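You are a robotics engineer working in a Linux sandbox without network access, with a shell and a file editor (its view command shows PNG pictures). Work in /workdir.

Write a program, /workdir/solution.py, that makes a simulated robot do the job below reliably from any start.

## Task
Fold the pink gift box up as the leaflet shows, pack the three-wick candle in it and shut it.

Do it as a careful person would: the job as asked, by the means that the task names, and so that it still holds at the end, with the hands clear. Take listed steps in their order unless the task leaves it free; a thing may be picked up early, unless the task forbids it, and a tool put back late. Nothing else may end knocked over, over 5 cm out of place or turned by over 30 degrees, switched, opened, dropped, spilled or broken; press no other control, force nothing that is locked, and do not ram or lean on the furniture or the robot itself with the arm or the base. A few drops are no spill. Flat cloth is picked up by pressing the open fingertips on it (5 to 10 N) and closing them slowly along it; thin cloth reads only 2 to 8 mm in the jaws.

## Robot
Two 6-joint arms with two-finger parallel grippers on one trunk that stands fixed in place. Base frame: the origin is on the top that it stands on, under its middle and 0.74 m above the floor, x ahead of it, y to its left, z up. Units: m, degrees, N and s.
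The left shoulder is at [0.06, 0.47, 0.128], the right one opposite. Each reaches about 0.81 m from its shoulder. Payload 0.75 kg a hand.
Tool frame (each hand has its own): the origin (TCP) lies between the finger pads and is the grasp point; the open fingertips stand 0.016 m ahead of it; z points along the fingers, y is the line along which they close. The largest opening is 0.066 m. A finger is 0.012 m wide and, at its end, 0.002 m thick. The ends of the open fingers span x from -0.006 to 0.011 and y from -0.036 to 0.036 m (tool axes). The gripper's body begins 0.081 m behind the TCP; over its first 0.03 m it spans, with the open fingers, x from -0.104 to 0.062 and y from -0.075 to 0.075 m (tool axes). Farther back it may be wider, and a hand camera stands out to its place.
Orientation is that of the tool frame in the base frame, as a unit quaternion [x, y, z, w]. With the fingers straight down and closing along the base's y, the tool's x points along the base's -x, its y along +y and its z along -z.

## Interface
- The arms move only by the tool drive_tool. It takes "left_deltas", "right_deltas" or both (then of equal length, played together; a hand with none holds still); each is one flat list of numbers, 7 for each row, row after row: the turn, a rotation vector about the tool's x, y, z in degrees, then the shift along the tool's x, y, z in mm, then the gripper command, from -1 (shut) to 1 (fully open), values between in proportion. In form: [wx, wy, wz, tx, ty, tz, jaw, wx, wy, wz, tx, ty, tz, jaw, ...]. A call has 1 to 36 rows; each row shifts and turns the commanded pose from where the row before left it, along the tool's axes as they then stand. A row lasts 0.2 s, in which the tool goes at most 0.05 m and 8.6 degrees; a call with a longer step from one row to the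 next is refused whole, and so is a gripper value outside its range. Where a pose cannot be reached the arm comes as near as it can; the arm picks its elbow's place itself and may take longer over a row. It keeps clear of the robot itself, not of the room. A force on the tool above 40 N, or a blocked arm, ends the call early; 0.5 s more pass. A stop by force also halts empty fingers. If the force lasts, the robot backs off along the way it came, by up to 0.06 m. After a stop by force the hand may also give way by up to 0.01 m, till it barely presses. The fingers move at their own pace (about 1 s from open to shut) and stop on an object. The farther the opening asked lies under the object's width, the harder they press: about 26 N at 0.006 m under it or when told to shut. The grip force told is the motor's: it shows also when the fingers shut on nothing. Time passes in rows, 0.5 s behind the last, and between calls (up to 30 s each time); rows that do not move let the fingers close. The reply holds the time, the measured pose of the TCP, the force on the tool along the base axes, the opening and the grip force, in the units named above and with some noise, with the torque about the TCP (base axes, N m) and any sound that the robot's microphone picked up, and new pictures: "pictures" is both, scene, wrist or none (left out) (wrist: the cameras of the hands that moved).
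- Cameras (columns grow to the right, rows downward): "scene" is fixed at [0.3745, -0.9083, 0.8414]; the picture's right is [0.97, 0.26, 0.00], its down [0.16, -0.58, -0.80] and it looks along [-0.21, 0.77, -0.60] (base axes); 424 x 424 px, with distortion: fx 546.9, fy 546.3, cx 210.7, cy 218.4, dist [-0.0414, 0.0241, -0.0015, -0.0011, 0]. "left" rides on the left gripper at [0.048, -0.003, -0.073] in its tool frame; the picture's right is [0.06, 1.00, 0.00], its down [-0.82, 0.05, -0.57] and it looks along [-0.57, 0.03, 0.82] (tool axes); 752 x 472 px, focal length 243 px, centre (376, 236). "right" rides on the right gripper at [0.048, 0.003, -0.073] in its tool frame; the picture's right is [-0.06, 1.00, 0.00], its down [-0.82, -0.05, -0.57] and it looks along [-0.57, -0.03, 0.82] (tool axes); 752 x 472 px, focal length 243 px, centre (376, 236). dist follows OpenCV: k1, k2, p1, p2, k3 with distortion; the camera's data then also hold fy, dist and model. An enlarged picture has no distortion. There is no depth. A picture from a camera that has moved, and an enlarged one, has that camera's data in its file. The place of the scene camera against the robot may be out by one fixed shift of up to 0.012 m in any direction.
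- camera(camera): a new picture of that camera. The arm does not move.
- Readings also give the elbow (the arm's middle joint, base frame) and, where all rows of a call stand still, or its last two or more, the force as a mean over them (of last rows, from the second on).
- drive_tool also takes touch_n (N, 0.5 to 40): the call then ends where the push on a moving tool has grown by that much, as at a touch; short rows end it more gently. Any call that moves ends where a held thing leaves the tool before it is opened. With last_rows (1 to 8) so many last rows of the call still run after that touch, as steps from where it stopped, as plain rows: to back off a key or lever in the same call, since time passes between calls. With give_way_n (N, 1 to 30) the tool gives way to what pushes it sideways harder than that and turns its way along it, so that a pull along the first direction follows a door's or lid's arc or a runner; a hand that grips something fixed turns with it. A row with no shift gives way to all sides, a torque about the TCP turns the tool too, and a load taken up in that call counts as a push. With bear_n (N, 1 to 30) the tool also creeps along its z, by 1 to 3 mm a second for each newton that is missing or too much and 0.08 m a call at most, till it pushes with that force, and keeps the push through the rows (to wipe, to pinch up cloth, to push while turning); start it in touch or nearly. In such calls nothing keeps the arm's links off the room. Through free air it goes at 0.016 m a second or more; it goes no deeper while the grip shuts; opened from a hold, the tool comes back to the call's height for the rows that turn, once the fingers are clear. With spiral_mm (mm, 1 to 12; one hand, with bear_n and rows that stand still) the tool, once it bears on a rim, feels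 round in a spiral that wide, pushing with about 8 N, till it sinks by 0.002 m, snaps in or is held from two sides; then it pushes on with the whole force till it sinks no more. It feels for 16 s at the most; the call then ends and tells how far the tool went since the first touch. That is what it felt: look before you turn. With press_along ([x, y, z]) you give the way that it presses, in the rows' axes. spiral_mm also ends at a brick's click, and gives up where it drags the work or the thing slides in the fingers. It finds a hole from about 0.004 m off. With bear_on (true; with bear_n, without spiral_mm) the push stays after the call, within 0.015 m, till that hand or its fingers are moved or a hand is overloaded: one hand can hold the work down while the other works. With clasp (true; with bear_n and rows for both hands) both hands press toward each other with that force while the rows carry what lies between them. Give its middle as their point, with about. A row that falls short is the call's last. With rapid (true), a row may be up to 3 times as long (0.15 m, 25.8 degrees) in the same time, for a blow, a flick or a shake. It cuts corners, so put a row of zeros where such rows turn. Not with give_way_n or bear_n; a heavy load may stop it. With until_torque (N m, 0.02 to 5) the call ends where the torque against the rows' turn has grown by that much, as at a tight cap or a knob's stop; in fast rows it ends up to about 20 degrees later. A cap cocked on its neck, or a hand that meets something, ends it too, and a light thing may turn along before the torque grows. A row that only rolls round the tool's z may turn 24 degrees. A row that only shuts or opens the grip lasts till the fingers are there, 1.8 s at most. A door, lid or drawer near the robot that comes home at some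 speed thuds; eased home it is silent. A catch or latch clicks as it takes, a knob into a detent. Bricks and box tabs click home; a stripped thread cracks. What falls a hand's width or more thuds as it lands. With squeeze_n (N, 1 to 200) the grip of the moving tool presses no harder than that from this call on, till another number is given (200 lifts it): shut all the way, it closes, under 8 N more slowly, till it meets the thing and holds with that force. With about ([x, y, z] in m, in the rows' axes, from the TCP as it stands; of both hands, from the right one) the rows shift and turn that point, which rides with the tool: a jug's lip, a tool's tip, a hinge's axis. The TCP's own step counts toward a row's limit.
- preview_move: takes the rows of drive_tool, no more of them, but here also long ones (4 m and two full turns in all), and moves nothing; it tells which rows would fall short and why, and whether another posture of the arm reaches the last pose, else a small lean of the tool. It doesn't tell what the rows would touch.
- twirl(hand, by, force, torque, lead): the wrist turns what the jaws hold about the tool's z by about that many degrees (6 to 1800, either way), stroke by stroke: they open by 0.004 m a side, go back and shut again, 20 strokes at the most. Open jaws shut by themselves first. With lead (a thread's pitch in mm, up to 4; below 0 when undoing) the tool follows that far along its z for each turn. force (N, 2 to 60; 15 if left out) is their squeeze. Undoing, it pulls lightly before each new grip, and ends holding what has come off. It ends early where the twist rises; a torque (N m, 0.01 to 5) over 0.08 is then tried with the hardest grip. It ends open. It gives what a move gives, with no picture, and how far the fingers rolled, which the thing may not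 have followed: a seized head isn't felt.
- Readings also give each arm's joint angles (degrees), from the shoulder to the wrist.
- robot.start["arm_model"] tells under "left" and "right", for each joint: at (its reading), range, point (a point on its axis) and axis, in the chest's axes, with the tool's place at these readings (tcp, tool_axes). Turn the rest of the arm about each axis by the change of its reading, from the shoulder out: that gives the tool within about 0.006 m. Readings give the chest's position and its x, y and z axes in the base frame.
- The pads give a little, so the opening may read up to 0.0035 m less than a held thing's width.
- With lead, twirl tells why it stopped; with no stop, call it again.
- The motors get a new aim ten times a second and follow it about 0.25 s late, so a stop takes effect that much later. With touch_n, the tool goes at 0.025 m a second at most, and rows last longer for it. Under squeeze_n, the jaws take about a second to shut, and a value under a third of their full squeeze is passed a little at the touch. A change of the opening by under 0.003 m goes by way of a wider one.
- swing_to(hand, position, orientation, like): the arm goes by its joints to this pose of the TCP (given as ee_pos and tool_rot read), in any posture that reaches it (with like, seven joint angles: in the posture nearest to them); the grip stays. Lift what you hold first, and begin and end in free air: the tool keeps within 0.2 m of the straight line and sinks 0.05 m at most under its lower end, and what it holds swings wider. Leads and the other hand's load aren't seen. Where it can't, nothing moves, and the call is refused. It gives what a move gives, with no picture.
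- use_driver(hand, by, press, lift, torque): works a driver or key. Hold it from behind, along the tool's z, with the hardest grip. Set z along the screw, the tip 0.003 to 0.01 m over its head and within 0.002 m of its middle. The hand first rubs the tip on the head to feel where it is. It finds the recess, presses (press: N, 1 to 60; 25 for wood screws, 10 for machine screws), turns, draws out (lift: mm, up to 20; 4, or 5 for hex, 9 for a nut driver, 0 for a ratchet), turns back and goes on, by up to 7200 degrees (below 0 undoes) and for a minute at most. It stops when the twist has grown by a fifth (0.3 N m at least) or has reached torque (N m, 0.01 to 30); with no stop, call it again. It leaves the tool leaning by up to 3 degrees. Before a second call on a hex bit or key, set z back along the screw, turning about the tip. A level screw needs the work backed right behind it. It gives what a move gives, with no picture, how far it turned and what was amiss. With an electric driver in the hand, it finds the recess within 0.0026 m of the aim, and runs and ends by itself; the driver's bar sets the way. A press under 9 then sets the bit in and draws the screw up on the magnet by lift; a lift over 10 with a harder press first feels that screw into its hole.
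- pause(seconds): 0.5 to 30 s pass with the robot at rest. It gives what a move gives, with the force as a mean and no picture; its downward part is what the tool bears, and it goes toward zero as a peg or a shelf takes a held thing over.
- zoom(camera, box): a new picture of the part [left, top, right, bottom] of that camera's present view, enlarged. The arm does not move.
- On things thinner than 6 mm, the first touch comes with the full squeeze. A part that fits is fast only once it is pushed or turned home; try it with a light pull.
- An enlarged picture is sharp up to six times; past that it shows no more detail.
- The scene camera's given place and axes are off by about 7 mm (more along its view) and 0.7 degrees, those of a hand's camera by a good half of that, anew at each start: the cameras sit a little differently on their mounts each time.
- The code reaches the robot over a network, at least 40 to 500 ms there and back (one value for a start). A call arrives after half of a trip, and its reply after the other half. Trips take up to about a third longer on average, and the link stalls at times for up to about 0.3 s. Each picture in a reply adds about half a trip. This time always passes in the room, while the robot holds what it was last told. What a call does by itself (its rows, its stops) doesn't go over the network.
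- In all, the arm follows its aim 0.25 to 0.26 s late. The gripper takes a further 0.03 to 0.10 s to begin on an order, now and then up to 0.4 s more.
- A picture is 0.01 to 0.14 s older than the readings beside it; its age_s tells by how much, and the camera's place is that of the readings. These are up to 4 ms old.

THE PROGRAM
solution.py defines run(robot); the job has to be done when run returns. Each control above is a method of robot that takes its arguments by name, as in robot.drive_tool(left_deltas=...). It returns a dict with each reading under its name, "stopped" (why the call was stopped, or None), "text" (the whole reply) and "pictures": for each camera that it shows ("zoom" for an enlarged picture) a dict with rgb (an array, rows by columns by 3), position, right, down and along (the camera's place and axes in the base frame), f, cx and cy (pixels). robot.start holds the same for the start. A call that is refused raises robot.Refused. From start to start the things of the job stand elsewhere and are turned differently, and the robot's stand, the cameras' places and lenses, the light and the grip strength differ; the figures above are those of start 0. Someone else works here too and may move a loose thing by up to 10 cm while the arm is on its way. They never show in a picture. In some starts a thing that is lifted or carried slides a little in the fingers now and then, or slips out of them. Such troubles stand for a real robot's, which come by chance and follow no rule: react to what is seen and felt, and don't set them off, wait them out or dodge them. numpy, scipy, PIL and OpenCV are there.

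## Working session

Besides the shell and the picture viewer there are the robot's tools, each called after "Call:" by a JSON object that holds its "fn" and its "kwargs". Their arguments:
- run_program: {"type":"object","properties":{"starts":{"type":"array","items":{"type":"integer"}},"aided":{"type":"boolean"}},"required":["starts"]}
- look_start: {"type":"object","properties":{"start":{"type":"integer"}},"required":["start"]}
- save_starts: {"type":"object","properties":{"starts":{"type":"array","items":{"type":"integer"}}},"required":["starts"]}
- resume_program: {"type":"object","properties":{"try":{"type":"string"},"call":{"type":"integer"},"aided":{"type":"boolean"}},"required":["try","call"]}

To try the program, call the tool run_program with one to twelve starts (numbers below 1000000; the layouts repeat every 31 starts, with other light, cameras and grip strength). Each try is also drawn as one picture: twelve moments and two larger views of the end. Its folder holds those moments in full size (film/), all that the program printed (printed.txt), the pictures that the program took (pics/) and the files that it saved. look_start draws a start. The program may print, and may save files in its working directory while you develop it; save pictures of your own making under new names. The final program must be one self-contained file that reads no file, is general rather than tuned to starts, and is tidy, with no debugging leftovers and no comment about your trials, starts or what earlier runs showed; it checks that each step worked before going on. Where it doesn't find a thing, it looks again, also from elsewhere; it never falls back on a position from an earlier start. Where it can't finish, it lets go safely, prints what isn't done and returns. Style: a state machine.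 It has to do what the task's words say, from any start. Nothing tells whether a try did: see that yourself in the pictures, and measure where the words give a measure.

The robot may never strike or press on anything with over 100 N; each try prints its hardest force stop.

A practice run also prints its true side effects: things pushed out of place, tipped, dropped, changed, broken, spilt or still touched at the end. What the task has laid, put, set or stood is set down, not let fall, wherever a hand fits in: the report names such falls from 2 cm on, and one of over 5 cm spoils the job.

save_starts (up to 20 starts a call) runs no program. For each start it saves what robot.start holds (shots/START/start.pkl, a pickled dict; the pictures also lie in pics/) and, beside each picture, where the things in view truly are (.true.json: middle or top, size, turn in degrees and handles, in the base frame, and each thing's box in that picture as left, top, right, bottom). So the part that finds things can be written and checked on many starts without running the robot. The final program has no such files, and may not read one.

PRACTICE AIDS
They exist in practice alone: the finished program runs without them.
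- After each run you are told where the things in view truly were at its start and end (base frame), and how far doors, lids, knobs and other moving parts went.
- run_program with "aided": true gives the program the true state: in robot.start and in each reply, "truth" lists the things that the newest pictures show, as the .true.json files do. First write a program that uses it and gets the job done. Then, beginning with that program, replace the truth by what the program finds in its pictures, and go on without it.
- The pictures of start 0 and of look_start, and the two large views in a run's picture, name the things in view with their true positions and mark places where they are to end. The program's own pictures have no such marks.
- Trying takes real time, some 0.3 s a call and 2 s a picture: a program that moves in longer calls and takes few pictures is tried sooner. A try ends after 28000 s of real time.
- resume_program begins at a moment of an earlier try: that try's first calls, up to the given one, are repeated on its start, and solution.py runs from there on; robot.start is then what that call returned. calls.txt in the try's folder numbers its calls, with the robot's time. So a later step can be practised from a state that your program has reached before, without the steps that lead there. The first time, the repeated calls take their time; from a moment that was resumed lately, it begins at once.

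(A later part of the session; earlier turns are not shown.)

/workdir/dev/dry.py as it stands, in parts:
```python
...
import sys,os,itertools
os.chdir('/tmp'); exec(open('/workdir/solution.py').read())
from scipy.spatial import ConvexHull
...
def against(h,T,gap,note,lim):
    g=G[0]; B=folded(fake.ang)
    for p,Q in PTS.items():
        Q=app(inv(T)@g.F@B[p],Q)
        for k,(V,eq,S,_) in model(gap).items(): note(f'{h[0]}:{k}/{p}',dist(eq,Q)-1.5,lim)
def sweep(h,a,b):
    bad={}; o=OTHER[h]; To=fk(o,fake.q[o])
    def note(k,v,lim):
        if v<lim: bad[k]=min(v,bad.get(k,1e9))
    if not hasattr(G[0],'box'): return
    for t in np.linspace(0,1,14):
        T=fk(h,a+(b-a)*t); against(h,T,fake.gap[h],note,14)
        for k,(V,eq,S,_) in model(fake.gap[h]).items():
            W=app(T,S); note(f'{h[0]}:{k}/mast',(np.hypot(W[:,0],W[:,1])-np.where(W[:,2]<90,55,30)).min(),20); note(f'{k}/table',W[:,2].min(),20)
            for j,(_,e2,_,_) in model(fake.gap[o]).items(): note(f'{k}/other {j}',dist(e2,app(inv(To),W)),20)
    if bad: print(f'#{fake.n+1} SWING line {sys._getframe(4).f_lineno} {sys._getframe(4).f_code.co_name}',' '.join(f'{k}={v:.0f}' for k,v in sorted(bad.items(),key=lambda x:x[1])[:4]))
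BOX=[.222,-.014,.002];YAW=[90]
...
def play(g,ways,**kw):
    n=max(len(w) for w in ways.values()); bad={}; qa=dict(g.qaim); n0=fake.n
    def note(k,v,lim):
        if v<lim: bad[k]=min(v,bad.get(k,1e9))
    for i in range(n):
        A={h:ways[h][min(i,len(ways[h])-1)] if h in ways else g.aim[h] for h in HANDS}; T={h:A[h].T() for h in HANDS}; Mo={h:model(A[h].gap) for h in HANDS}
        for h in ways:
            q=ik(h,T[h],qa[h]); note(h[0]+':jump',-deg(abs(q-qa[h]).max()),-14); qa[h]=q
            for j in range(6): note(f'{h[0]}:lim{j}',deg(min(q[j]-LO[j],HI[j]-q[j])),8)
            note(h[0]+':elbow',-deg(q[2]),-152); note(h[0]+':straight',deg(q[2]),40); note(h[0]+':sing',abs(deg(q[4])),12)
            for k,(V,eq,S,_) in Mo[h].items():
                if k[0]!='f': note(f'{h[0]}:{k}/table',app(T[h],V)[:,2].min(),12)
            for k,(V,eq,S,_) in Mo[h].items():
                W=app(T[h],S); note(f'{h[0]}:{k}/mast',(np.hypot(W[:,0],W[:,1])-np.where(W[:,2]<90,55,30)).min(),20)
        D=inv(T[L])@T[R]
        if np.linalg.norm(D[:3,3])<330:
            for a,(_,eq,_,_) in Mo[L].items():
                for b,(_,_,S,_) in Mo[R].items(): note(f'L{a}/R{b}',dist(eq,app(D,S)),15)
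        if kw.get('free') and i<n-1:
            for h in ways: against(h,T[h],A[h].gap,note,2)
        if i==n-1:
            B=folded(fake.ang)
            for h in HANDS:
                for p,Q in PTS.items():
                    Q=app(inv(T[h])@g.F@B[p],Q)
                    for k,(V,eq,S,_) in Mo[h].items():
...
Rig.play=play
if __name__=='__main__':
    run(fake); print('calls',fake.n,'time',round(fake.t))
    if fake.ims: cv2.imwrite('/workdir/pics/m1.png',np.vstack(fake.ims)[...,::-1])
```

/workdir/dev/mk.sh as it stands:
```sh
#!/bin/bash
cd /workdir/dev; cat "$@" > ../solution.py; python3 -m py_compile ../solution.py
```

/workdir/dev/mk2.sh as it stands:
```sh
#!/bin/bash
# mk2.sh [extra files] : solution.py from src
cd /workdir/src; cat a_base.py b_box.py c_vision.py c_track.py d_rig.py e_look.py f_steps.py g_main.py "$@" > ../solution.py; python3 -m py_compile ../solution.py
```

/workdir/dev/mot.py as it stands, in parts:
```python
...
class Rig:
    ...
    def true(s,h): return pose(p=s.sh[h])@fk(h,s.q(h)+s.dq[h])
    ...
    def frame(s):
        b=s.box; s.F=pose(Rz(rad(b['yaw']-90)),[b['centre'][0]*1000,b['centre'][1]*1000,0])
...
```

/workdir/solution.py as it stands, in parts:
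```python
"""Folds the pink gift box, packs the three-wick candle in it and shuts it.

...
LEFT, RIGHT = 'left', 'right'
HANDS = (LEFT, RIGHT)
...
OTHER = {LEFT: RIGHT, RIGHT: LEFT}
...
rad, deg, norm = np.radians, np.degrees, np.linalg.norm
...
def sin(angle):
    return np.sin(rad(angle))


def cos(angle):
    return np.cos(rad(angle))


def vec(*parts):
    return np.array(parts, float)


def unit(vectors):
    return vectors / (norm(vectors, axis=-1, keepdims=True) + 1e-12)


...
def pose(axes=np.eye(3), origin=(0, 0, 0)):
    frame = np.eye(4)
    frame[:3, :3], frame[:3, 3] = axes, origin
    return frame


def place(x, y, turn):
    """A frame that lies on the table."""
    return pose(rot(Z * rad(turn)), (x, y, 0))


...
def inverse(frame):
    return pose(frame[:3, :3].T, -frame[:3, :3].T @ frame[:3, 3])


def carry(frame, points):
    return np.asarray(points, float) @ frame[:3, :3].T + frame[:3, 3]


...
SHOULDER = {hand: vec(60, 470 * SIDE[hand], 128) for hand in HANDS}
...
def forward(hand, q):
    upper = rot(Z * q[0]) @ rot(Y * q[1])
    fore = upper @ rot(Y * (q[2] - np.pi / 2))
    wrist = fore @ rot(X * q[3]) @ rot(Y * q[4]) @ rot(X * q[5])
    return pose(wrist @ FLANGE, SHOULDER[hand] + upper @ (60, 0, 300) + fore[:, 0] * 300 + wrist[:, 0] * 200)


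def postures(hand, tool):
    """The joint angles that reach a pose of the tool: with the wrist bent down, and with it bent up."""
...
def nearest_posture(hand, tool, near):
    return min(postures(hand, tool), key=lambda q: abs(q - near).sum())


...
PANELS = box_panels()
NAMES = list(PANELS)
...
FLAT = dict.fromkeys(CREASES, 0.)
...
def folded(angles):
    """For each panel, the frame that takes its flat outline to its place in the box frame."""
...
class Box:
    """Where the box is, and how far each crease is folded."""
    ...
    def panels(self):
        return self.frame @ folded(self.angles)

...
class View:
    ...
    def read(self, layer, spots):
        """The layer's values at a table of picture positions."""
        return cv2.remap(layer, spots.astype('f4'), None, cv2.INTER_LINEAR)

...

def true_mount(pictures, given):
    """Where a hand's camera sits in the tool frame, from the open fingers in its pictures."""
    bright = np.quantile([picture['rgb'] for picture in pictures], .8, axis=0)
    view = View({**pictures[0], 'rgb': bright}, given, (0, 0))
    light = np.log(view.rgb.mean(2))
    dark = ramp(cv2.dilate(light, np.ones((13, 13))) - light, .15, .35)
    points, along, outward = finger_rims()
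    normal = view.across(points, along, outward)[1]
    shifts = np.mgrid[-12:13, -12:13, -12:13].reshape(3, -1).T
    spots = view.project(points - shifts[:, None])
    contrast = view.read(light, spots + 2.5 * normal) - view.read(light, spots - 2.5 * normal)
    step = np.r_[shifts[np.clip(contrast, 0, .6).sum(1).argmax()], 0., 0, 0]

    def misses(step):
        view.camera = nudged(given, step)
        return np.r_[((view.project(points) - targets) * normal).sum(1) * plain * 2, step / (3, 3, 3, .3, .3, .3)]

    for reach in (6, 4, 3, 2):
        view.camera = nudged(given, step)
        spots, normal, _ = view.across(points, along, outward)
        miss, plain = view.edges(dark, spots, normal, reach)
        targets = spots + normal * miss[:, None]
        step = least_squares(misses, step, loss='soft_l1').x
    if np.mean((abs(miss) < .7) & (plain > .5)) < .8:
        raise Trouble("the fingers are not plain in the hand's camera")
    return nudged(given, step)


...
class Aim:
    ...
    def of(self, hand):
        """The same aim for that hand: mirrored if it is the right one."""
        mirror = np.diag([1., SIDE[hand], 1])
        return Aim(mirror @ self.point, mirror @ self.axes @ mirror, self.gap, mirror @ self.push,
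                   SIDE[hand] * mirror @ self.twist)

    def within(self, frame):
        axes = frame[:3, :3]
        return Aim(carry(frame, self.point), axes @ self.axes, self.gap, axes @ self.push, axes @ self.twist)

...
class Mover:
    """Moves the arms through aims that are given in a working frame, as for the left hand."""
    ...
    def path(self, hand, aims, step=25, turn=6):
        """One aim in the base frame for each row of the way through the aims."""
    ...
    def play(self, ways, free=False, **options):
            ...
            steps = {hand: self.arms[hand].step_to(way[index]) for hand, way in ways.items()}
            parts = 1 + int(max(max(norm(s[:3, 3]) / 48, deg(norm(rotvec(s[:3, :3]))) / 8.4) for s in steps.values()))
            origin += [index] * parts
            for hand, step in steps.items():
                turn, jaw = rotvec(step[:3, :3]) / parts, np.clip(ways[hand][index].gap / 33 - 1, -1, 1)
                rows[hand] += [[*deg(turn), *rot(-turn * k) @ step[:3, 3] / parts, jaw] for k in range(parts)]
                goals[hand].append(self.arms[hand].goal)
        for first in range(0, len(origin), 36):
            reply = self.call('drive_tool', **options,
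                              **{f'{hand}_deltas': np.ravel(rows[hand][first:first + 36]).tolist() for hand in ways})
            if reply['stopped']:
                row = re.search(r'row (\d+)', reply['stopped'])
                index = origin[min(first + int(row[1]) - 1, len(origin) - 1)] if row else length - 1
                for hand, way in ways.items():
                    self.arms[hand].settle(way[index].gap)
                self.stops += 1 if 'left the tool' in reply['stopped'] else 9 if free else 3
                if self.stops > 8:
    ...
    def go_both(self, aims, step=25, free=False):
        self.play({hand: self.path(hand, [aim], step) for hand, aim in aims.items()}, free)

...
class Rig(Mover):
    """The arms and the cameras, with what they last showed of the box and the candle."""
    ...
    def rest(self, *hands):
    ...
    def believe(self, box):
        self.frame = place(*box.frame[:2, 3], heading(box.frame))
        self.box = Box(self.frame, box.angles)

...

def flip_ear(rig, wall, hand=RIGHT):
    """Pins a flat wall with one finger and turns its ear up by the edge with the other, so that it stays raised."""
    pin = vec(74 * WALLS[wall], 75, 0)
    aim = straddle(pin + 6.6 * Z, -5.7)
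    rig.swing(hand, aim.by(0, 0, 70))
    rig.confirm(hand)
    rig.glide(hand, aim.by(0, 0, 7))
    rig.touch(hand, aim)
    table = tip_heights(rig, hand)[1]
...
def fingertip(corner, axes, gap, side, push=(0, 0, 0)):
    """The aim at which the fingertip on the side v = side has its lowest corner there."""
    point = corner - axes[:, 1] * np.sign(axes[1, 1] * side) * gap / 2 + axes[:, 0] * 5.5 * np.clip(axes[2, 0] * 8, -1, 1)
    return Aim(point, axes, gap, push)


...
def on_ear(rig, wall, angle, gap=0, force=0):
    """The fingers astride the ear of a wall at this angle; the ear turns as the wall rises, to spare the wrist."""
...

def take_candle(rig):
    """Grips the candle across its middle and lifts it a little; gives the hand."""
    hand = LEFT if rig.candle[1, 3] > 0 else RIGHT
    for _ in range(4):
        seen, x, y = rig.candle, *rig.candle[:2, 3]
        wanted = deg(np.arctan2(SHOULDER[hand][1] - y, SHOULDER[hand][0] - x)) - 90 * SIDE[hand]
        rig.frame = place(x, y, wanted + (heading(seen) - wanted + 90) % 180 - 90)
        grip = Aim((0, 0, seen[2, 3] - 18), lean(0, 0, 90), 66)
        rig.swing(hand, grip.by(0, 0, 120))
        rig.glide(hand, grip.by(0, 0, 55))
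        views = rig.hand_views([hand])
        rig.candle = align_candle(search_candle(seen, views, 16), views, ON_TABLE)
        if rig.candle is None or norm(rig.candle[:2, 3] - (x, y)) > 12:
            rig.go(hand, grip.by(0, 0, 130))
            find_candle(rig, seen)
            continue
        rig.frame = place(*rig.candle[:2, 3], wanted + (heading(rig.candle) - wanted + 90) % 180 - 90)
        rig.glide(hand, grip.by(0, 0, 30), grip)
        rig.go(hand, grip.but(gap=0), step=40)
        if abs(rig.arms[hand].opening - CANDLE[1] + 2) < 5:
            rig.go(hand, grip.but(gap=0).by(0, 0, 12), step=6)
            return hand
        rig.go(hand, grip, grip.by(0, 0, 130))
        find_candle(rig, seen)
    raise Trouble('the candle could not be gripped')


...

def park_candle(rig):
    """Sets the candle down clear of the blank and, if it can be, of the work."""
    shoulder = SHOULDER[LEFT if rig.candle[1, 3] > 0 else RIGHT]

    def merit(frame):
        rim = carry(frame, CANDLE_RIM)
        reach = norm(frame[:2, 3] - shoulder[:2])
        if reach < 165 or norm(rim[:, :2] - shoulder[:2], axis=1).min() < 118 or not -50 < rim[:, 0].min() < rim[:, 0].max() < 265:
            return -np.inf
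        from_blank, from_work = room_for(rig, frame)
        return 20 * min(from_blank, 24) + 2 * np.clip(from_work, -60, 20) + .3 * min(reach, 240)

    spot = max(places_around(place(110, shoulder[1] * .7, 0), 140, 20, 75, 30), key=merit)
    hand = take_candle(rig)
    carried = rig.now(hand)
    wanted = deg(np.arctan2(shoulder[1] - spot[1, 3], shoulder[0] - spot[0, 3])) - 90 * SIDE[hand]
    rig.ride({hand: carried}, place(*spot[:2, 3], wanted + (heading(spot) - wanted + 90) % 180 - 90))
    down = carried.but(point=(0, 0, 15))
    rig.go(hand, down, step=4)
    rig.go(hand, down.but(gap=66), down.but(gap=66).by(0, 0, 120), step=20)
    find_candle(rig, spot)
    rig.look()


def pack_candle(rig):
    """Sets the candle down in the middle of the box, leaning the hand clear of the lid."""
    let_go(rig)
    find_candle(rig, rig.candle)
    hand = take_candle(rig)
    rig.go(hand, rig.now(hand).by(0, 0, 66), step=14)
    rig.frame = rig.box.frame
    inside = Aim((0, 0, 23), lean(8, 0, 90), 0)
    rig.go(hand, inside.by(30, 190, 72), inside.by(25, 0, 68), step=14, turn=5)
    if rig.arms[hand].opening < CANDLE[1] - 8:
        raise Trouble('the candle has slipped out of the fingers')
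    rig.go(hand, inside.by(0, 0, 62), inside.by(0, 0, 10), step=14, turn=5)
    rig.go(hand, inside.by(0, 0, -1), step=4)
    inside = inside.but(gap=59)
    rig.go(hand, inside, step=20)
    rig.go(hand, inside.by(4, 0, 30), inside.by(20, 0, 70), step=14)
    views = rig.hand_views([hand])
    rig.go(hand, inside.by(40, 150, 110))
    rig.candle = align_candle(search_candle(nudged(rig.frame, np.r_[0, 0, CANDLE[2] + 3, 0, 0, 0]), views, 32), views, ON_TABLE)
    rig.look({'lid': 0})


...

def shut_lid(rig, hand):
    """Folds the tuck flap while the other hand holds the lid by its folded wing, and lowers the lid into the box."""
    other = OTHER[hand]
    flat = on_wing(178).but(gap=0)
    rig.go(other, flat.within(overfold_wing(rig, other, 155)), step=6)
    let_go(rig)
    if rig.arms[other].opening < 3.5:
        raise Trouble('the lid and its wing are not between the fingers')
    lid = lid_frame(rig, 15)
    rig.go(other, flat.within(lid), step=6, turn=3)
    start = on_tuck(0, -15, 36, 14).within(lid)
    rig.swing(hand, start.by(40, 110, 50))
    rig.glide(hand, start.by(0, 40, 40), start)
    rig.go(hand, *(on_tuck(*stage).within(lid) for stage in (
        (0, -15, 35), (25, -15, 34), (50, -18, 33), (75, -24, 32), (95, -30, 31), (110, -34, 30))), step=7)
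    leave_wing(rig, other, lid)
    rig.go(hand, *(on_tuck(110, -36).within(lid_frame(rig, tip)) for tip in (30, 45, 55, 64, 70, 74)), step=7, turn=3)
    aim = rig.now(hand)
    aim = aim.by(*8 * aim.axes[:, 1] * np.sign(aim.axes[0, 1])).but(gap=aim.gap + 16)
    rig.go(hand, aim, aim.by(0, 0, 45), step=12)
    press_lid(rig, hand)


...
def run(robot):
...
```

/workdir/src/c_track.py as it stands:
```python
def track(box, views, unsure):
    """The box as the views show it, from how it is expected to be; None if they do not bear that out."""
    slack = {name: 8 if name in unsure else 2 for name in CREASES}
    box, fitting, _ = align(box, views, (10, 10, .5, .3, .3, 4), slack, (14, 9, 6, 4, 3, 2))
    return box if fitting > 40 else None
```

```bash
cd /workdir; cat > dev/dry2.py <<'EOF'
"""dry run of solution.py with ideal vision: python3 dry2.py START [call numbers to draw] [v]"""
import sys,os,itertools,pickle,json
exec(open('/workdir/solution.py').read().split('# ==DEBUG==')[0])
from scipy.spatial import ConvexHull
LO=rad([-175,-104,2,-175,-105,-175]); HI=rad([175,70,178,175,126,175])
def bx(x,y,z): return np.array(list(itertools.product(x,y,z)),float)
def pieces(g):
    P={'rail':bx((-17,20),(-75,75),(-73,-100)),'cam':bx((20,62),(-12,12),(-71,-92)),'motor':bx((-38,28),(-30,30),(-100,-132)),
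       'd405':np.array([(x,y,z) for y in(-25,25) for x,z in((-102,-95),(-113,-118),(-72,-138),(-38,-132),(-38,-114),(-58,-114))],float),'wrist':bx((-40,20),(-32,32),(-132,-220))}
    for s in(1,-1): P['f+' if s>0 else 'f-']=np.vstack([bx(x,(s*(g/2+a),s*(g/2+b)),(z,)) for x,a,b,z in(((-1,10),0,1.5,16),((-19,20),5,24,-36),((-25,28),7,26,-52),((-18,20),7,26,-73))])
    return P
_c={}
def model(g):
    g=round(g)
    if g not in _c:
        o={}
        for k,V in pieces(g).items():
            H=ConvexHull(V); E={tuple(sorted((t[i],t[i-1]))) for t in H.simplices for i in range(3)}
            S=np.vstack([np.linspace(V[a],V[b],int(norm(V[a]-V[b])/10)+2) for a,b in E]); o[k]=(V,H.equations,S,H.simplices)
        _c[g]=o
    return _c[g]
def fill(line):
    c=np.array(line,'f4'); lo=c.min(0); hi=c.max(0); G=[p for p in itertools.product(np.arange(lo[0],hi[0],6),np.arange(lo[1],hi[1],6)) if cv2.pointPolygonTest(c,(float(p[0]),float(p[1])),False)>0]
    E=np.vstack([np.linspace(a,b,int(norm(a-b)/4)+2) for a,b in zip(c,np.roll(c,1,0))]); Q=np.vstack([E]+([G] if G else [])); return np.c_[Q,np.full(len(Q),1.5)]
PTS={k:fill(v[3]) for k,v in PANELS.items()}
CPT=np.array([(u,v,z) for u in np.linspace(-26,26,6) for v in np.linspace(-62,62,13) for z in(0,-17)])
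def dist(eq,P): return (P@eq[:,:3].T+eq[:,3]).max(1).min()
def draw(st,box,views=((0,20),(90,10),(0,90)),c=(0,0,70),sc=.8,n=480):
    tris=[]; F=box.frame
    for k,T in zip(NAMES,folded(box.angles)): tris.append((carry(T,np.c_[PANELS[k][3],np.full(len(PANELS[k][3]),1.5)]),(230,150,170)))
    tris.append((carry(inverse(F)@W_.candle,bx((-26,26),(-62,62),(0,))[[0,1,3,2]]),(250,250,200)))
    tris.append((carry(inverse(F),[(50*cos(a),50*sin(a),25) for a in range(0,360,30)]),(90,90,90)))
    for h,(T,g) in st.items():
        for k,(V,eq,S,sx) in model(g).items():
            W=carry(inverse(F)@T,V); tris+=[(W[t],(90,140,220) if h==LEFT else (110,200,110)) for t in sx]
    out=[]
    for az,el in views:
        d=np.array([cos(az)*cos(el),sin(az)*cos(el),sin(el)]); r=np.array([-sin(az),cos(az),0]); up=np.cross(d,r); im=np.full((n,n,3),255,'u1'); zb=np.full((n,n),-1e9); YY,XX=np.mgrid[:n,:n]
        for W,col in tris:
            Q=np.c_[(W-c)@r*sc+n/2,n/2-(W-c)@up*sc,W@d]; m=np.zeros((n,n),'u1'); cv2.fillPoly(m,[Q[:,:2].round().astype('i4')],1); m=m>0
            if not m.any(): continue
            a=np.linalg.lstsq(np.c_[Q[:,:2],np.ones(len(Q))],Q[:,2],rcond=None)[0]; z=np.clip(a[0]*XX[m]+a[1]*YY[m]+a[2],Q[:,2].min(),Q[:,2].max()); N=np.linalg.svd(W-W.mean(0))[2][2]
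            ok=z>zb[m]; ys,xs=YY[m][ok],XX[m][ok]; zb[ys,xs]=z[ok]; im[ys,xs]=np.array(col)*(.5+.5*abs(N@unit(d+up*.7+r*.4)))
        out.append(im)
    return np.hstack(out)
class World: pass
W_=World()
class Fake:
    class Refused(Exception): pass
    def __init__(s,k):
        s.start=pickle.load(open(f'/workdir/shots/{k}/start.pkl','rb')); s.n=0; s.ims=[]; s.t=0
        for t in json.load(open(f'/workdir/shots/{k}/pics/000_scene.true.json'))['things']:
            if t['name']=='pink gift box': W_.box=place(*np.array(t['centre'][:2])*1000,t['yaw']-90)
            if 'candle' in t['name']: W_.candle=pose(origin=(0,0,34))@place(*np.array(t['centre'][:2])*1000,t['yaw']-90)
        W_.held=None
def where():
    f=sys._getframe(2); o=[]
    while f and f.f_code.co_name!='run':
        if 'rig' in f.f_locals and f.f_code.co_name[0]!='<': o.append(f'{f.f_code.co_name}:{f.f_lineno}')
        f=f.f_back
    return '>'.join(o[::-1])
def report(bad,kind):
    if bad: print(f'#{fake.n} {kind} {where()}',' '.join(f'{k}={v:.0f}' for k,v in sorted(bad.items(),key=lambda x:x[1])[:4]))
def thebox(g): return Box(W_.box,g.box.angles if g.box else FLAT)
def against(g,h,T,gap,note,lim,P=None):
    B=thebox(g).panels()
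    for k,p in enumerate(NAMES):
        Q=carry(inverse(T)@B[k],PTS[p])
        for k,(V,eq,S,_) in model(gap).items(): note(f'{h[0]}:{k}/{p}',dist(eq,Q)-1.5,lim)
def room(h,T,gap,note,lim,fingers):
    for k,(V,eq,S,_) in model(gap).items():
        W=carry(T,S); note(f'{h[0]}:{k}/mast',(np.hypot(W[:,0],W[:,1])-np.where(W[:,2]<90,55,30)).min(),20)
        for hh in HANDS: note(f'{h[0]}:{k}/base',np.maximum(norm(W[:,:2]-SHOULDER[hh][:2],axis=1)-np.where(W[:,2]<90,100,60),W[:,2]-200).min(),10)
        if fingers or k[0]!='f': note(f'{h[0]}:{k}/table',W[:,2].min(),lim)
        if W_.held!=h and not any(n in where() for n in('take_candle','park_candle','pack_candle')): note(f'{h[0]}:{k}/candle',dist(eq,carry(inverse(T)@W_.candle,CPT)),8)
def between(T,G,note,lim):
    D=inverse(T[LEFT])@T[RIGHT]
    if norm(D[:3,3])<380:
        for a,(_,eq,_,_) in model(G[LEFT]).items():
            for b,(_,_,S,_) in model(G[RIGHT]).items(): note(f'L{a}/R{b}',dist(eq,carry(D,S)),lim)
def noter():
    bad={}
    def note(k,v,lim):
        if v<lim: bad[k]=min(v,bad.get(k,1e9))
    return bad,note
def limits(h,q,note):
    for j in range(6): note(f'{h[0]}:lim{j+1}',deg(min(q[j]-LO[j],HI[j]-q[j])),8)
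    note(h[0]+':elbow',-deg(q[2]),-150); note(h[0]+':straight',deg(q[2]),40); note(h[0]+':sing',abs(deg(q[4])),12)
def sync(g,h):
    a=g.arms[h]; a.q=a.goal; a.reading=a.command; gap=a.aim.gap
    a.opening=59 if gap==40 and 'flip_ear' in where() else max(gap,2)
    if gap<1 and 'shut_lid' in where(): a.opening=5
    tool=a.tool(a.q)
    if gap<1 and 'take_candle' in where() and W_.held is None: W_.held=h; W_.rel=inverse(tool)@W_.candle
    if W_.held==h:
        W_.candle=tool@W_.rel
        if gap<1: a.opening=50
        else: W_.held=None
def show(g):
    if str(fake.n) in sys.argv[2:]: fake.ims.append(draw({h:(a.tool(a.q),a.aim.gap) for h,a in g.arms.items()},thebox(g)))
def call(g,control,**k):
    if control=='drive_tool': fake.t+=.2*max(len(k.get(h+'_deltas',[]))/7 for h in HANDS)+.9
    else: fake.t+=2.5
    g.heard='click'
    return {'text':'','stopped':None,'pictures':{}}
Mover.call=call
_swing=Mover.swing
def swing(g,h,aim,**k):
    a=g.arms[h].q; _swing(g,h,aim,**k); b=g.arms[h].goal; fake.n+=1; bad,note=noter(); o=OTHER[h]; gap=g.arms[h].aim.gap; limits(h,b,note)
    bad.pop(h[0]+':sing',0)
    for t in np.linspace(0,1,14):
        T=forward(h,a+(b-a)*t); against(g,h,T,gap,note,14); room(h,T,gap,note,20,True); between({h:T,o:forward(o,g.arms[o].q)},{h:gap,o:g.arms[o].aim.gap},note,20)
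    sync(g,h); report(bad,'SWING'); show(g)
    if 'q' in sys.argv: print('   swing',fake.n,where(),h,deg(b).round())
Mover.swing=swing
_play=Mover.play
def play(g,ways,free=False,**kw):
    n=max(len(w) for w in ways.values()); bad,note=noter(); qa={h:a.goal for h,a in g.arms.items()}; fake.n+=1; riding=sys._getframe(1).f_code.co_name=='ride' and W_.held is None
    if riding: W_.box=g.frame
    for i in range(n):
        A={h:ways[h][min(i,len(ways[h])-1)] if h in ways else g.arms[h].aim for h in HANDS}; T={h:A[h].tool() for h in HANDS}
        for h in ways:
            q=nearest_posture(h,T[h],qa[h]); note(h[0]+':jump',-deg(abs(q-qa[h]).max()),-16); qa[h]=q; limits(h,q,note)
            room(h,T[h],A[h].gap,note,12,False)
            if W_.held==h:
                C=T[h]@W_.rel; B=thebox(g).panels(); eq=ConvexHull(bx((-26,26),(-62,62),(0,-34))).equations
                for k,p in enumerate(NAMES[1:],1):
                    if B[k][2,2]<.99: note(f'candle/{p}',dist(eq,carry(inverse(C)@B[k],PTS[p]))-1.5,8)
        between(T,{h:A[h].gap for h in HANDS},note,15)
        if free and i<n-1:
            for h in ways: against(g,h,T[h],A[h].gap,note,2)
        if i==n-1:
            B=thebox(g).panels()
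            for h in ways:
                for k,p in enumerate(NAMES):
                    Q=carry(inverse(T[h])@B[k],PTS[p])
                    for k,(V,eq,S,_) in model(A[h].gap).items():
                        if k[0]!='f': note(f'{h[0]}:{k}/{p}',dist(eq,Q)-1.5,8)
    r=_play(g,ways,**kw)
    for h in ways: sync(g,h)
    report(bad,'move'); show(g)
    if 'q' in sys.argv: print('   play',fake.n,where(),*[(h,deg(qa[h]).round()) for h in ways])
    return r
Mover.play=play
Rig.hand_views=lambda g,hands:[]
Rig.hand_pictures=lambda g,hands:{h:None for h in hands}
Rig.scene_view=lambda g,*a,**k:None
def survey(g,tour):
    x,y=g.box.frame[:2,3]; g.frame=place(np.clip(x,200,240),np.clip(y,-60,60),0)
    for aim in tour: g.go_both({h:aim for h in HANDS},step=35,free=True)
    g.rest(*HANDS); g.blanks.append(W_.box); g.believe(Box(W_.box,g.box.angles))
Rig.survey=survey
search_box=lambda box,*a:Box(W_.box,box.angles)
def track(box,views,unsure,*a,**k): fake.t+=3; return Box(W_.box,box.angles)
search_candle=align_candle=lambda *a,**k:W_.candle
if os.path.exists('/workdir/dev/dry_extra.py'): exec(open('/workdir/dev/dry_extra.py').read())
_next=next_step
def next_step(g,*a):
    s=_next(g,*a)
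    if s and 's' in sys.argv: print('--',s[0].__name__,*s[1:],'t',round(fake.t))
    if s and 'early' in sys.argv and s[0] is flip_ear: return None
    return s
if __name__=='__main__':
    fake=Fake(int(sys.argv[1])); run(fake); print('calls',fake.n,'time',round(fake.t))
    if fake.ims: cv2.imwrite('/workdir/pics/m1.png',np.vstack(fake.ims)[...,::-1])
EOF
ls shots/29 shots/29/pics; python3 -c "
import json;print(json.load(open('shots/29/pics/000_scene.true.json')))" | cut -c1-900; dev/mk2.sh; time python3 dev/dry2.py 29 s 2>&1 | tail -120
```

```text
shots/29:
pics
start.pkl

shots/29/pics:
000_left.json
000_left.png
000_left.true.json
000_right.json
000_right.png
000_right.true.json
000_scene.json
000_scene.png
000_scene.true.json
{'time_s': 0.0, 'things': [{'name': 'pink gift box', 'centre': [0.222, -0.014, 0.002], 'size': [0.176, 0.108, 0.003], 'yaw': 89.0, 'tilt': 0, 'foot_top_z': [0.0, 0.003], 'box': [173, 218, 227, 258]}, {'name': 'three-wick candle', 'centre': [0.108, 0.269, 0.017], 'size': [0.125, 0.052, 0.034], 'yaw': 28.0, 'tilt': 0, 'foot_top_z': [0.0, 0.034], 'box': [257, 261, 297, 300]}, {'name': 'pink gift box inside', 'top': [0.218, -0.014, 0.003], 'size': [0.132, 0.081], 'yaw': 89.0}, {'name': 'pink gift box left front ear', 'centre': [0.3, -0.123, 0.002], 'handles': [[0.296, -0.141, 0.002]], 'moves': 'turns', 'axis': [-1.0, 0.01, 0.0], 'pivot': [0.302, -0.099, 0.002], 'now': -0.0, 'shut_open': [90.0, 0.0], 'box': [156, 218, 172, 229]}, {'name': 'pink gift box front wall', 'centre': [0.302, -0.014, 0.002], 'moves': 'turns', 'axis': [-0.01, -1.0, 0.0], 'pivot': [0.276, -0.014, 0.002], 'now': 0.0, 'sh
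-- find_blank t 0
-- find_candle t 23
-- drag_blank t 26
-- park_candle t 50
#25 move park_candle:1337 l:elbow=-155 l:rail/base=9
#26 move park_candle:1339 l:elbow=-153
#27 move park_candle:1340 l:elbow=-153
-- survey_again t 77
-- flip_ear front t 94
-- raise_wall front t 124
#48 SWING raise_wall:1032 r:lim6=4
#52 move raise_wall:1038 r:lim6=7
#53 move raise_wall:1039 r:lim6=7
#54 move raise_wall:1040 r:lim6=7
#57 move raise_wall:1044 r:cam/table=12
#58 move raise_wall:1048 r:cam/right inner=7 r:cam/table=12
#59 move raise_wall:1051 r:cam/table=12
-- slide_to_back_station t 175
-- flip_ear back t 202
-- raise_wall back t 231
#81 SWING raise_wall:1034 l:lim6=8
#82 move raise_wall:1035 l:lim6=6
#83 move raise_wall:1036 l:lim6=5
#87 move raise_wall:1041 l:lim6=5
#88 move raise_wall:1041 l:lim6=-5
#90 SWING raise_wall:1047>press_back_wall:1067 l:rail/mast=18
#91 move raise_wall:1047>press_back_wall:1068 l:rail/mast=12 l:wrist/mast=18
#96 move raise_wall:1047>press_back_wall:1075 l:rail/mast=18
#97 move raise_wall:1047>press_back_wall:1075 l:rail/mast=19
#98 move raise_wall:1047>press_back_wall:1075 l:rail/mast=18
#99 move raise_wall:1047>press_back_wall:1076 l:rail/mast=18
#101 move raise_wall:1047>press_back_wall:1077 r:jump=-17
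#102 move raise_wall:1047>press_back_wall:1080 r:jump=-17
-- fold_ear left front t 304
#105 SWING fold_ear:1133>hold:1105 r:f+/tuck=8 r:f+/lid=11
-- fold_ear left back t 341
#117 move fold_ear:1150 l:elbow=-151 l:jump=-22 l:f-/left back ear=2 l:rail/left wing=6
-- fold_ear right front t 362
-- fold_ear right back t 404
#136 move fold_ear:1150 r:elbow=-151 r:jump=-22 r:f+/right back ear=2 r:rail/right wing=6
-- raise_side right t 425
-- roll_side right t 452
#154 move roll_side:1226 r:rail/right inner=5
#155 move roll_side:1226 r:rail/right inner=2
#156 move roll_side:1226 r:rail/right inner=1
#157 move roll_side:1226 r:rail/right inner=1
-- raise_side left t 479
-- roll_side left t 529
#180 move roll_side:1226 l:rail/left inner=5
#181 move roll_side:1226 l:rail/left inner=2
#182 move roll_side:1226 l:rail/left inner=1
#183 move roll_side:1226 l:rail/left inner=1
-- seat_side left t 556
-- seat_side right t 577
-- pack_candle t 603
#210 move pack_candle:1356 l:rail/lid=0 l:rail/tuck=5
#211 move pack_candle:1357 l:rail/lid=-1
#212 move pack_candle:1359 l:rail/lid=-1 l:rail/tuck=8
-- fold_wing right t 641
#217 move fold_wing:1402>overfold_wing:1385>hold:1107 l:f+/candle=-1
#218 move fold_wing:1402>overfold_wing:1385>hold:1108 l:f+/candle=-0
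#223 move fold_wing:1402>overfold_wing:1390 r:rail/right wing=6
-- shut_lid right t 677
#227 move shut_lid:1418>overfold_wing:1385>hold:1102>let_go:1094 l:f+/candle=5
#230 move shut_lid:1418>overfold_wing:1385>hold:1107 r:rail/right wing=-7 r:f-/candle=-1
#231 move shut_lid:1418>overfold_wing:1385>hold:1108 r:rail/right wing=-7 r:f-/candle=-0
#232 move shut_lid:1418>overfold_wing:1385>hold:1114 r:rail/right wing=-7
#233 move shut_lid:1418>overfold_wing:1385>hold:1115 r:rail/right wing=-7
#236 move shut_lid:1418>overfold_wing:1390 r:rail/right wing=-7 l:rail/left wing=7
#237 move shut_lid:1418 l:rail/left wing=4
#238 move shut_lid:1419>let_go:1094 r:f-/candle=5
#240 move shut_lid:1423 l:rail/left wing=5
#242 move shut_lid:1426 r:f+/tuck=-2
#243 move shut_lid:1427 r:cam/tuck=-3 r:rail/tuck=1
The candle is packed and the box is shut.
calls 253 time 761
real	0m39.672s
user	0m37.597s
sys	0m0.341s
```

```bash
cd /workdir; python3 dev/dry2.py 29 q s 2>&1 | grep -v "^#" | sed 's/array//g; s/\.,/,/g; s/  */ /g' | awk '/raise_wall front/,/fold_ear right front/' | cut -c1-150; head -5 runs/063*/calls.txt; ls runs/063*/pics | head -5; cat dev/e24.py
```

```text
-- raise_wall front t 124
 swing 48 raise_wall:1032 right [ 33. 17. 111. -130. -73. 171.]
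 swing 49 raise_wall:1034 left [ -68. 8. 101. -18. 51. -107.]
 play 50 raise_wall:1035 ('left', ([ -70, 22, 104, -23, 35, -102.]))
 play 51 raise_wall:1036 ('left', ([ -70, 23, 104, -24, 33, -100.]))
 play 52 raise_wall:1038 ('right', ([ 34, 24, 112, -127, -67, 164.]))
 play 53 raise_wall:1039 ('right', ([ 40, 29, 105, -125, -65, 168.]))
 play 54 raise_wall:1040 ('right', ([ 40, 29, 105, -125, -65, 168.]))
 play 55 raise_wall:1041 ('left', ([ -70, 22, 104, -23, 35, -102.]))
 play 56 raise_wall:1041 ('left', ([-55, -13, 124, -22, 54, -92.]))
 play 57 raise_wall:1044 ('right', ([ 49, 10, 140, -71, -37, -20.]))
 play 58 raise_wall:1048 ('right', ([ 41, 17, 138, -70, -53, 28.]))
 play 59 raise_wall:1051 ('right', ([ 33, -1, 140, -90, -54, 50.]))
 swing 60 raise_wall:1052 left [-41. -18. 126. -28. 54. 62.]
 swing 61 raise_wall:1052 right [ 41. -18. 126. 28. 54. -62.]
-- slide_to_back_station t 175
 swing 62 slide_to_back_station:1126>hold:1105 right [ 57. 4. 105. 20. 53. 130.]
 play 63 slide_to_back_station:1126>hold:1107 ('right', ([ 60, 17, 109, 25, 37, 124.]))
 play 64 slide_to_back_station:1126>hold:1108 ('right', ([ 61, 16, 110, 25, 36, 125.]))
 play 65 slide_to_back_station:1126>hold:1114 ('right', ([52, 31, 85, 28, 65, 82.]))
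 play 66 slide_to_back_station:1126>hold:1115 ('right', ([52, 31, 85, 28, 65, 82.]))
 play 67 slide_to_back_station:1127>let_go:1094 ('right', ([42, 30, 67, 25, 86, 81.]))
 swing 68 slide_to_back_station:1127>let_go:1096 right [ 41. -18. 126. 28. 54. -62.]
-- flip_ear back t 202
 swing 69 flip_ear:970 right [ 54. 5. 112. 6. 63. 3.]
 play 70 flip_ear:972 ('right', ([ 54, 11, 117, 7, 51, 2.]))
 play 71 flip_ear:973 ('right', ([ 54, 12, 117, 7, 50, 2.]))
 play 72 flip_ear:976 ('right', ([ 58, 12, 116, -1, 52, 11.]))
 play 73 flip_ear:977 ('right', ([ 58, 13, 116, -1, 51, 11.]))
 play 74 flip_ear:985 ('right', ([ 56, 12, 117, 3, 50, 6.]))
 play 75 flip_ear:986 ('right', ([ 57, 13, 117, 3, 50, 7.]))
 play 76 flip_ear:989 ('right', ([ 78, 23, 106, -33, 75, 46.]))
 play 77 flip_ear:992 ('right', ([ 78, 22, 106, -33, 76, 45.]))
 play 78 flip_ear:993 ('right', ([ 64, 7, 110, -11, 66, 20.]))
 swing 79 flip_ear:996 right [ 41. -18. 126. 28. 54. -62.]
-- raise_wall back t 231
 swing 80 raise_wall:1032 right [ 24. -0. 136. -115. -54. -59.]
 swing 81 raise_wall:1034 left [ -76. 13. 94. 8. 49. -167.]
 play 82 raise_wall:1035 ('left', ([ -75, 27, 95, 10, 34, -169.]))
 play 83 raise_wall:1036 ('left', ([ -75, 28, 96, 10, 32, -170.]))
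 play 84 raise_wall:1038 ('right', ([ 26, 9, 139, -104, -48, -74.]))
 play 85 raise_wall:1039 ('right', ([ 35, 8, 143, -94, -43, -77.]))
 play 86 raise_wall:1040 ('right', ([ 35, 8, 143, -94, -43, -77.]))
 play 87 raise_wall:1041 ('left', ([ -75, 27, 95, 9, 34, -169.]))
 play 88 raise_wall:1041 ('left', ([ -85, -9, 120, 13, 47, -180.]))
 play 89 raise_wall:1044 ('right', ([ 34, 29, 106, -129, -77, 100.]))
 swing 90 raise_wall:1047>press_back_wall:1067 left [ -88. 14. 89. 16. 71. -165.]
 play 91 raise_wall:1047>press_back_wall:1068 ('left', ([ -85, 31, 80, 17, 62, -165.]))
 play 92 raise_wall:1047>press_back_wall:1069 ('left', ([ -84, 30, 83, 17, 60, -165.]))
 play 93 raise_wall:1047>press_back_wall:1071 ('right', ([ 29, 21, 98, -133, -89, 109.]))
 swing 94 raise_wall:1047>press_back_wall:1072 right [ 45. 0. 109. 27. 64. 54.]
 play 95 raise_wall:1047>press_back_wall:1073 ('right', ([ 53, 11, 115, 32, 46, 51.]))
 play 96 raise_wall:1047>press_back_wall:1075 ('left', ([ -84, 30, 85, 18, 58, -165.])) ('right', ([ 53, 15, 113, 33, 45, 50.]))
 play 97 raise_wall:1047>press_back_wall:1075 ('left', ([ -83, 30, 86, 18, 56, -165.])) ('right', ([ 53, 17, 112, 34, 44, 49.]))
 play 98 raise_wall:1047>press_back_wall:1075 ('left', ([ -84, 30, 85, 18, 58, -165.])) ('right', ([ 53, 15, 113, 33, 45, 50.]))
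 play 99 raise_wall:1047>press_back_wall:1076 ('left', ([ -84, 29, 84, 17, 60, -164.]))
 play 100 raise_wall:1047>press_back_wall:1076 ('left', ([ -83, -7, 113, 16, 67, -161.]))
 play 101 raise_wall:1047>press_back_wall:1077 ('right', ([ 76, -4, 137, -42, 22, 137.]))
 play 102 raise_wall:1047>press_back_wall:1080 ('right', ([36, 16, 89, 10, 78, 56.]))
 swing 103 raise_wall:1047>press_back_wall:1082 left [-41. -18. 126. -28. 54. 62.]
 swing 104 raise_wall:1047>press_back_wall:1082 right [ 41. -18. 126. 28. 54. -62.]
-- fold_ear left front t 304
 swing 105 fold_ear:1133>hold:1105 right [49. 26. 72. 25. 82. 87.]
 play 106 fold_ear:1133>hold:1107 ('right', ([52, 32, 83, 27, 66, 83.]))
 play 107 fold_ear:1133>hold:1108 ('right', ([52, 32, 84, 28, 65, 82.]))
 play 108 fold_ear:1133>hold:1114 ('right', ([ 58, 18, 107, 22, 36, 132.]))
 play 109 fold_ear:1133>hold:1115 ('right', ([ 58, 18, 107, 23, 36, 132.]))
 swing 110 fold_ear:1146 left [-42. 10. 102. -25. 76. -31.]
 play 111 fold_ear:1148 ('left', ([-43, 28, 91, -28, 71, -28.]))
 play 112 fold_ear:1152 ('left', ([-67, 17, 107, 5, 40, -72.])) ('right', ([ 58, 18, 107, 23, 36, 132.]))
 play 113 fold_ear:1153 ('left', ([-55, 10, 120, -25, 38, -35.])) ('right', ([ 58, 18, 107, 23, 36, 132.]))
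 play 114 fold_ear:1154 ('left', ([-46, -2, 115, -21, 56, -35.]))
 swing 115 fold_ear:1155 left [-41. -18. 126. -28. 54. 62.]
-- fold_ear left back t 341
 swing 116 fold_ear:1146 left [-42. 10. 102. -25. 76. -31.]
 play 117 fold_ear:1150 ('left', ([ -71, -1, 145, -100, 14, -23.]))
 play 118 fold_ear:1152 ('left', ([-57, 25, 101, -42, 64, -28.])) ('right', ([ 58, 18, 107, 23, 36, 132.]))
 play 119 fold_ear:1153 ('left', ([-50, 12, 123, -51, 49, -30.])) ('right', ([ 58, 18, 107, 23, 36, 132.]))
 play 120 fold_ear:1154 ('left', ([-43, -3, 122, -41, 64, -39.]))
 swing 121 fold_ear:1155 left [-41. -18. 126. -28. 54. 62.]
-- fold_ear right front t 362
1 1.8 s swing_to
2 4.1 s swing_to
3 4.4 s camera
4 5.9 s swing_to
5 7.2 s swing_to
219_scene.json
219_scene.png
223_scene.json
223_scene.png
224_scene.json
FAKE=lambda g:'Fake' in type(g.robot).__name__
def seat(g,h):
    X,S=tools(g,h); a=Aim((8,82.5,57),lean(16,0,270),0); X(90,90,90)
    g.swing(h,a.by(25,30,70)); g.move(h,a.by(0,0,10))
    for f in(5,10,14): g.go(h,a.but(f=np.array([0,0,-f])),step=4,pictures='scene'); S(f"seat {f} {g.r[h+'_ft_force']}")
    log(g.r['text'][-300:]); leave(g,h,50,(30,60,30)); look(g); S('seated')
def candle(g):
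    c=g.candle; F=g.F; g.F=place(c['centre'][0]*1000,c['centre'][1]*1000,(c['yaw']+0)%180-90); a=Aim((0,0,16),lean(0,0,270),66)
    g.swing(L,a.by(0,0,120)); g.move(L,a.by(0,0,40),a); g.go(L,a.but(gap=0),step=40); log('candle',g.r['left_opening'])
    g.go(L,a.but(gap=0).by(0,0,80),step=14); g.F=F; b=Aim((0,0,23),lean(8,0,270),0)
    g.go(L,b.by(30,170,72),b.by(25,0,68),b.by(0,0,62),b.by(0,0,10),step=14,turn=5,pictures='scene'); g.show(L,'over','back lid')
    g.go(L,b.by(0,0,-1),step=4); g.go(L,b.but(gap=59),step=20,pictures='scene'); g.show(L,'set','back lid'); log(app(inv(F),np.array(g.candle['centre'])*1000),g.candle['yaw'])
    b=b.but(gap=59); g.go(L,b.by(4,0,30),b.by(20,0,60),b.by(40,150,90),step=14); look(g)
def lid_frame(g,tip=0):
    "from the coordinates of an upright lid to those of the box"
    return folded({'back':min(g.ang['back'],90),'lid':tip})['lid']@inv(folded({'back':90})['lid'])
def on_wing(b,gap=None,s=33,off=0):
    p=np.array([-54+s*sin(b)-(2+off)*cos(b),77+s*cos(b)+(2+off)*sin(b),100]); gap=np.interp(b,(0,90,180),(16,6,3))+max(0,p[0]+54) if gap is None else gap
    return Aim(p-[gap/2,0,0],lean(0,np.interp(b,(0,150),(34,54)),270),gap)
def wing(g,h,keep):
    H=lid_frame(g); P=lambda *x,**k:on_wing(*x,**k).into(H); name='wing'+TAG[h]; S=lambda t:g.show(h,t,'wing lid back tuck')
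    a=P(0,s=36,off=12); g.swing(h,a.by(70,60,40)); g.move(h,a.by(0,45,15),a)
    for bb in((0,25,50,75,95),(115,135,155)):
        g.expect(**{name:bb[-1]}); w=[P(b) for b in bb]; g.work(h,*[x.but(f=2*np.array([cos(b),-sin(b),0])*(b<120)) for x,b in zip(w,bb)],step=8,pictures='scene'); S(bb[-1])
    g.expect(**{name:178}); g.go(h,P(178).but(gap=0),step=6,pictures='scene'); S('flat')
    if not keep: unwing(g,h,H)
def unwing(g,h,H):
    P=lambda *x,**k:on_wing(*x,**k).into(H); g.expect(**{'wing'+TAG[h]:94})
    g.go(h,P(160,s=30),P(130,s=36),P(100,s=38),P(90,s=38,off=14),step=10); g.go(h,P(90,s=38,off=40).by(0,10,25),P(90,s=38,off=60).by(60,20,40),pictures='scene'); g.show(h,'off','wing lid back tuck')
def on_tuck(a,rel,r=30,off=0,gap=None):
    "upright lid; the front finger on the tuck, the other behind the lid"
    p=np.array([-54+r*sin(a)-(1.5+off)*cos(a),8,159.2+r*cos(a)+(1.5+off)*sin(a)]); y=np.array([cos(rel),0,-sin(rel)])
    gap=max(16,(p[0]+55.5)/y[0]+np.interp(a,(80,110),(5,0))) if gap is None else gap
    return Aim(p-y*gap/2,Ry(rad(rel))@lean(0,18,90),gap)
def shut(g,h):
    o=OTHER[h]; S=lambda t:g.show(h,t,'wing lid back tuck front'); T0=15; H=lid_frame(g,T0)
    g.expect(lid=T0); g.go(o,on_wing(178).but(gap=0).into(H),step=6,turn=3)
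    P=lambda *x,**k:on_tuck(*x,**k).into(H)
    a=P(0,-15,36,14); g.swing(h,a.by(40,110,50)); g.move(h,a.by(0,40,40),a)
    for aa in(((0,-15,35),(25,-15,34),(50,-18,33)),((75,-24,32),(95,-30,31),(110,-34,30))):
        g.expect(tuck=aa[-1][0]); g.go(h,*[P(*x) for x in aa],step=7,pictures='scene'); S(aa[-1])
    unwing(g,o,H); S('alone')
    for tt in((30,45,55),(64,70,74)):
        g.expect(lid=tt[-1]); g.go(h,*[on_tuck(110,-36).into(lid_frame(g,t)) for t in tt],step=7,turn=3,pictures='scene'); S(tt[-1])
    a=g.now(h); y=a.M[:,1]*np.sign(a.M[0,1]); a=a.but(gap=a.gap+16,p=a.p+8*y); g.go(h,a,a.by(0,0,45),step=12,pictures='scene'); S('open')
    M=lean(0,15,200); Q=lambda t,f=0,off=0:poke(np.array([-54+(90)*sin(t),0,54.5+90*cos(t)])+(1.5+off)*np.array([-cos(t),0,sin(t)]),M,(cos(t),0,-sin(t)),f)
    g.move(h,Q(65,0,25)); g.expect(lid=90,tuck=90); g.go(h,Q(72,1),Q(82,3),Q(92,6),step=5,pictures='scene'); S('pressed'); leave(g,h,60,(0,200,40)); look(g); S('done')
def finish(g):
    for h in(L,R): seat(g,h)
    candle(g); grab(g,L); wing(g,R,True); let_go(g,L); g.go(L,Aim((60,170,130),lean(0,30,270),30)); wing(g,L,False); shut(g,L); g.zoomat((0,0,40),130)
def run(robot):
    g=resume(robot); look(g); g.expect(**{**g.ang,'bearR':90}); g.go(R,g.now(R).by(20,90,40))
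    if not FAKE(g) and g.ang['outerL']<85: return
    finish(g)
```

```bash
cd /workdir; cat > /tmp/q.py <<'EOF'
exec(open('/workdir/solution.py').read())
class R: table_level=0
for st in ((172,-10,8),(172,10,8),(172,-30,8),(165,-10,14),(165,10,14),(160,0,18),(172,-10,0)):
    F=place(*st); out=[]
    p=on_ear(R,'front',0)
    for a in (fingertip(vec(78,160,60),p.axes,32,1),fingertip(vec(78,142,2),p.axes,32,1),p,on_ear(R,'front',90),on_ear(R,'front',142)):
        q=postures(RIGHT,a.of(RIGHT).within(F).tool())[1]; out.append(deg(q[2:]).round().astype(int).tolist())
    print(st,out,carry(F,(74,-141,0)).round(),carry(F,(78,-160,0)).round())
EOF
python3 /tmp/q.py
```

```text
(172, -10, 8) [[111, -130, -73, 171], [111, -126, -66, 164], [105, -125, -65, 168], [138, -71, -53, 26], [140, -70, -34, -24]] [ 265. -139.    0.] [ 272. -158.    0.]
(172, 10, 8) [[108, -129, -72, 173], [108, -126, -66, 167], [102, -125, -65, 171], [135, -69, -51, 28], [137, -69, -33, -22]] [ 265. -119.    0.] [ 272. -138.    0.]
(172, -30, 8) [[113, -131, -74, 168], [114, -127, -67, 162], [108, -126, -66, 166], [140, -73, -55, 25], [143, -72, -36, -25]] [ 265. -159.    0.] [ 272. -178.    0.]
(165, -10, 14) [[104, -133, -78, 170], [104, -130, -71, 165], [99, -128, -70, 169], [133, -80, -55, 31], [136, -81, -38, -19]] [ 271. -129.    0.] [ 279. -146.    0.]
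(165, 10, 14) [[101, -132, -77, 172], [101, -129, -71, 167], [95, -128, -70, 171], [130, -78, -54, 32], [133, -80, -37, -17]] [ 271. -109.    0.] [ 279. -126.    0.]
(160, 0, 18) [[97, -134, -81, 171], [98, -132, -74, 166], [92, -130, -73, 170], [128, -84, -56, 34], [132, -86, -40, -16]] [ 274. -111.    0.] [ 284. -128.    0.]
(172, -10, 0) [[121, -126, -66, 171], [121, -120, -59, 163], [115, -119, -58, 167], [145, -55, -50, 19], [146, -49, -30, -34]] [ 246. -151.    0.] [ 250. -170.    0.]
```

```bash
cd /workdir; grep -n "NAMES" -A6 dev/mot.py | head -50; cat dev/rs.py; tail -3 runs/063*/calls.txt; ls runs/063*; ls runs/062*/pics | head -20; python3 -c "
import json
for t in json.load(open('shots/29/pics/000_scene.true.json'))['things']: print(t['name'],t.get('now'),t.get('shut_open'))"
```

```text
68:NAMES={'front wall':'front','back wall':'back','lid':'lid','tuck flap':'tuck'}
69-for a,b in(('right','L'),('left','R')):
70:    for c,d in(('front ear','fear'),('back ear','bear'),('lid wing','wing'),('outer wall','outer'),('wall top','top'),('inner wall','inner')): NAMES[a+' '+c]=d+b
71-class Rig:
72-    def __init__(s,robot):
73-        s.robot=robot; s.r=dict(robot.start); s.F=np.eye(4); s.ang={}; s.n=0
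74-        s.dq={h:np.zeros(6) for h in HANDS}; s.sh={h:np.zeros(3) for h in HANDS}
75-        s.cmd={}; s.aim={}; s.qaim={}; s.lead={}; s.band={h:BAND.copy() for h in HANDS}
76-    def sync(s,h):
--
89:            if k in NAMES: s.ang[NAMES[k]]=t['now']
90-            elif k=='pink gift box': s.box=t
91-            elif 'candle' in k: s.candle=t
92-        return r
93-    def swing(s,h,a,bent=0):
94-        a=a.mirrored(h).into(s.F); s.qaim[h]=ik(h,a.T(),bent=bent); q=s.joints(h,a); C=fk(h,q); k=-SIDE[h]; d=deg(q)
95-        s.call('swing_to',hand=h,like=[float(x) for x in(k*d[0],d[1],0,d[2],k*d[3],d[4],k*d[5])],position=list(C[:3,3]/1000),orientation=list(Rot.from_matrix(C[:3,:3]).as_quat()))
"rs.py try call files... : build solution.py with the rig's state of that call"
import sys,pickle,base64,glob,subprocess
d=glob.glob(f'/workdir/runs/{sys.argv[1]}*')[0]; f=open(d+'/snaps.pkl','rb'); S={}
while True:
    try: x=pickle.load(f); S[x['n']]=x
    except EOFError: break
n=int(sys.argv[2]); k=max(i for i in S if i<=n); x=S[k]; x['n']=n
open('/workdir/dev/state.py','w').write(f"STATE={base64.b64encode(pickle.dumps(x))!r}\n")
subprocess.run(['/workdir/dev/mk.sh',*sys.argv[3:],'state.py']); print(d.split('/')[-1],n,'from snap',k)
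238 529.5 s camera
239 530.0 s camera
240 530.3 s zoom
calls.txt
film
film.png
log.txt
pics
printed.txt
snaps.pkl
solution.py
000_left.json
000_left.png
000_right.json
000_right.png
000_scene.json
000_scene.png
003_scene.json
003_scene.png
013_scene.json
013_scene.png
021_scene.json
021_scene.png
022_scene.json
022_scene.png
025_scene.json
025_scene.png
031_scene.json
031_scene.png
032_scene.json
032_scene.png
pink gift box None None
three-wick candle None None
pink gift box inside None None
pink gift box left front ear -0.0 [90.0, 0.0]
pink gift box front wall 0.0 [90.0, 0.0]
pink gift box left outer wall -0.0 [90.0, 0.0]
pink gift box left wall top 0.0 [90.0, 0.0]
pink gift box right front ear -0.0 [90.0, 0.0]
pink gift box left inner wall 0.0 [90.0, 0.0]
pink gift box left back ear 0.0 [90.0, 0.0]
pink gift box right outer wall -0.0 [90.0, 0.0]
pink gift box back wall -0.0 [90.0, 0.0]
pink gift box right inner wall 0.0 [90.0, 0.0]
pink gift box right wall top 0.0 [90.0, 0.0]
pink gift box right back ear 0.0 [90.0, 0.0]
pink gift box left lid wing 0.0 [90.0, 0.0]
```

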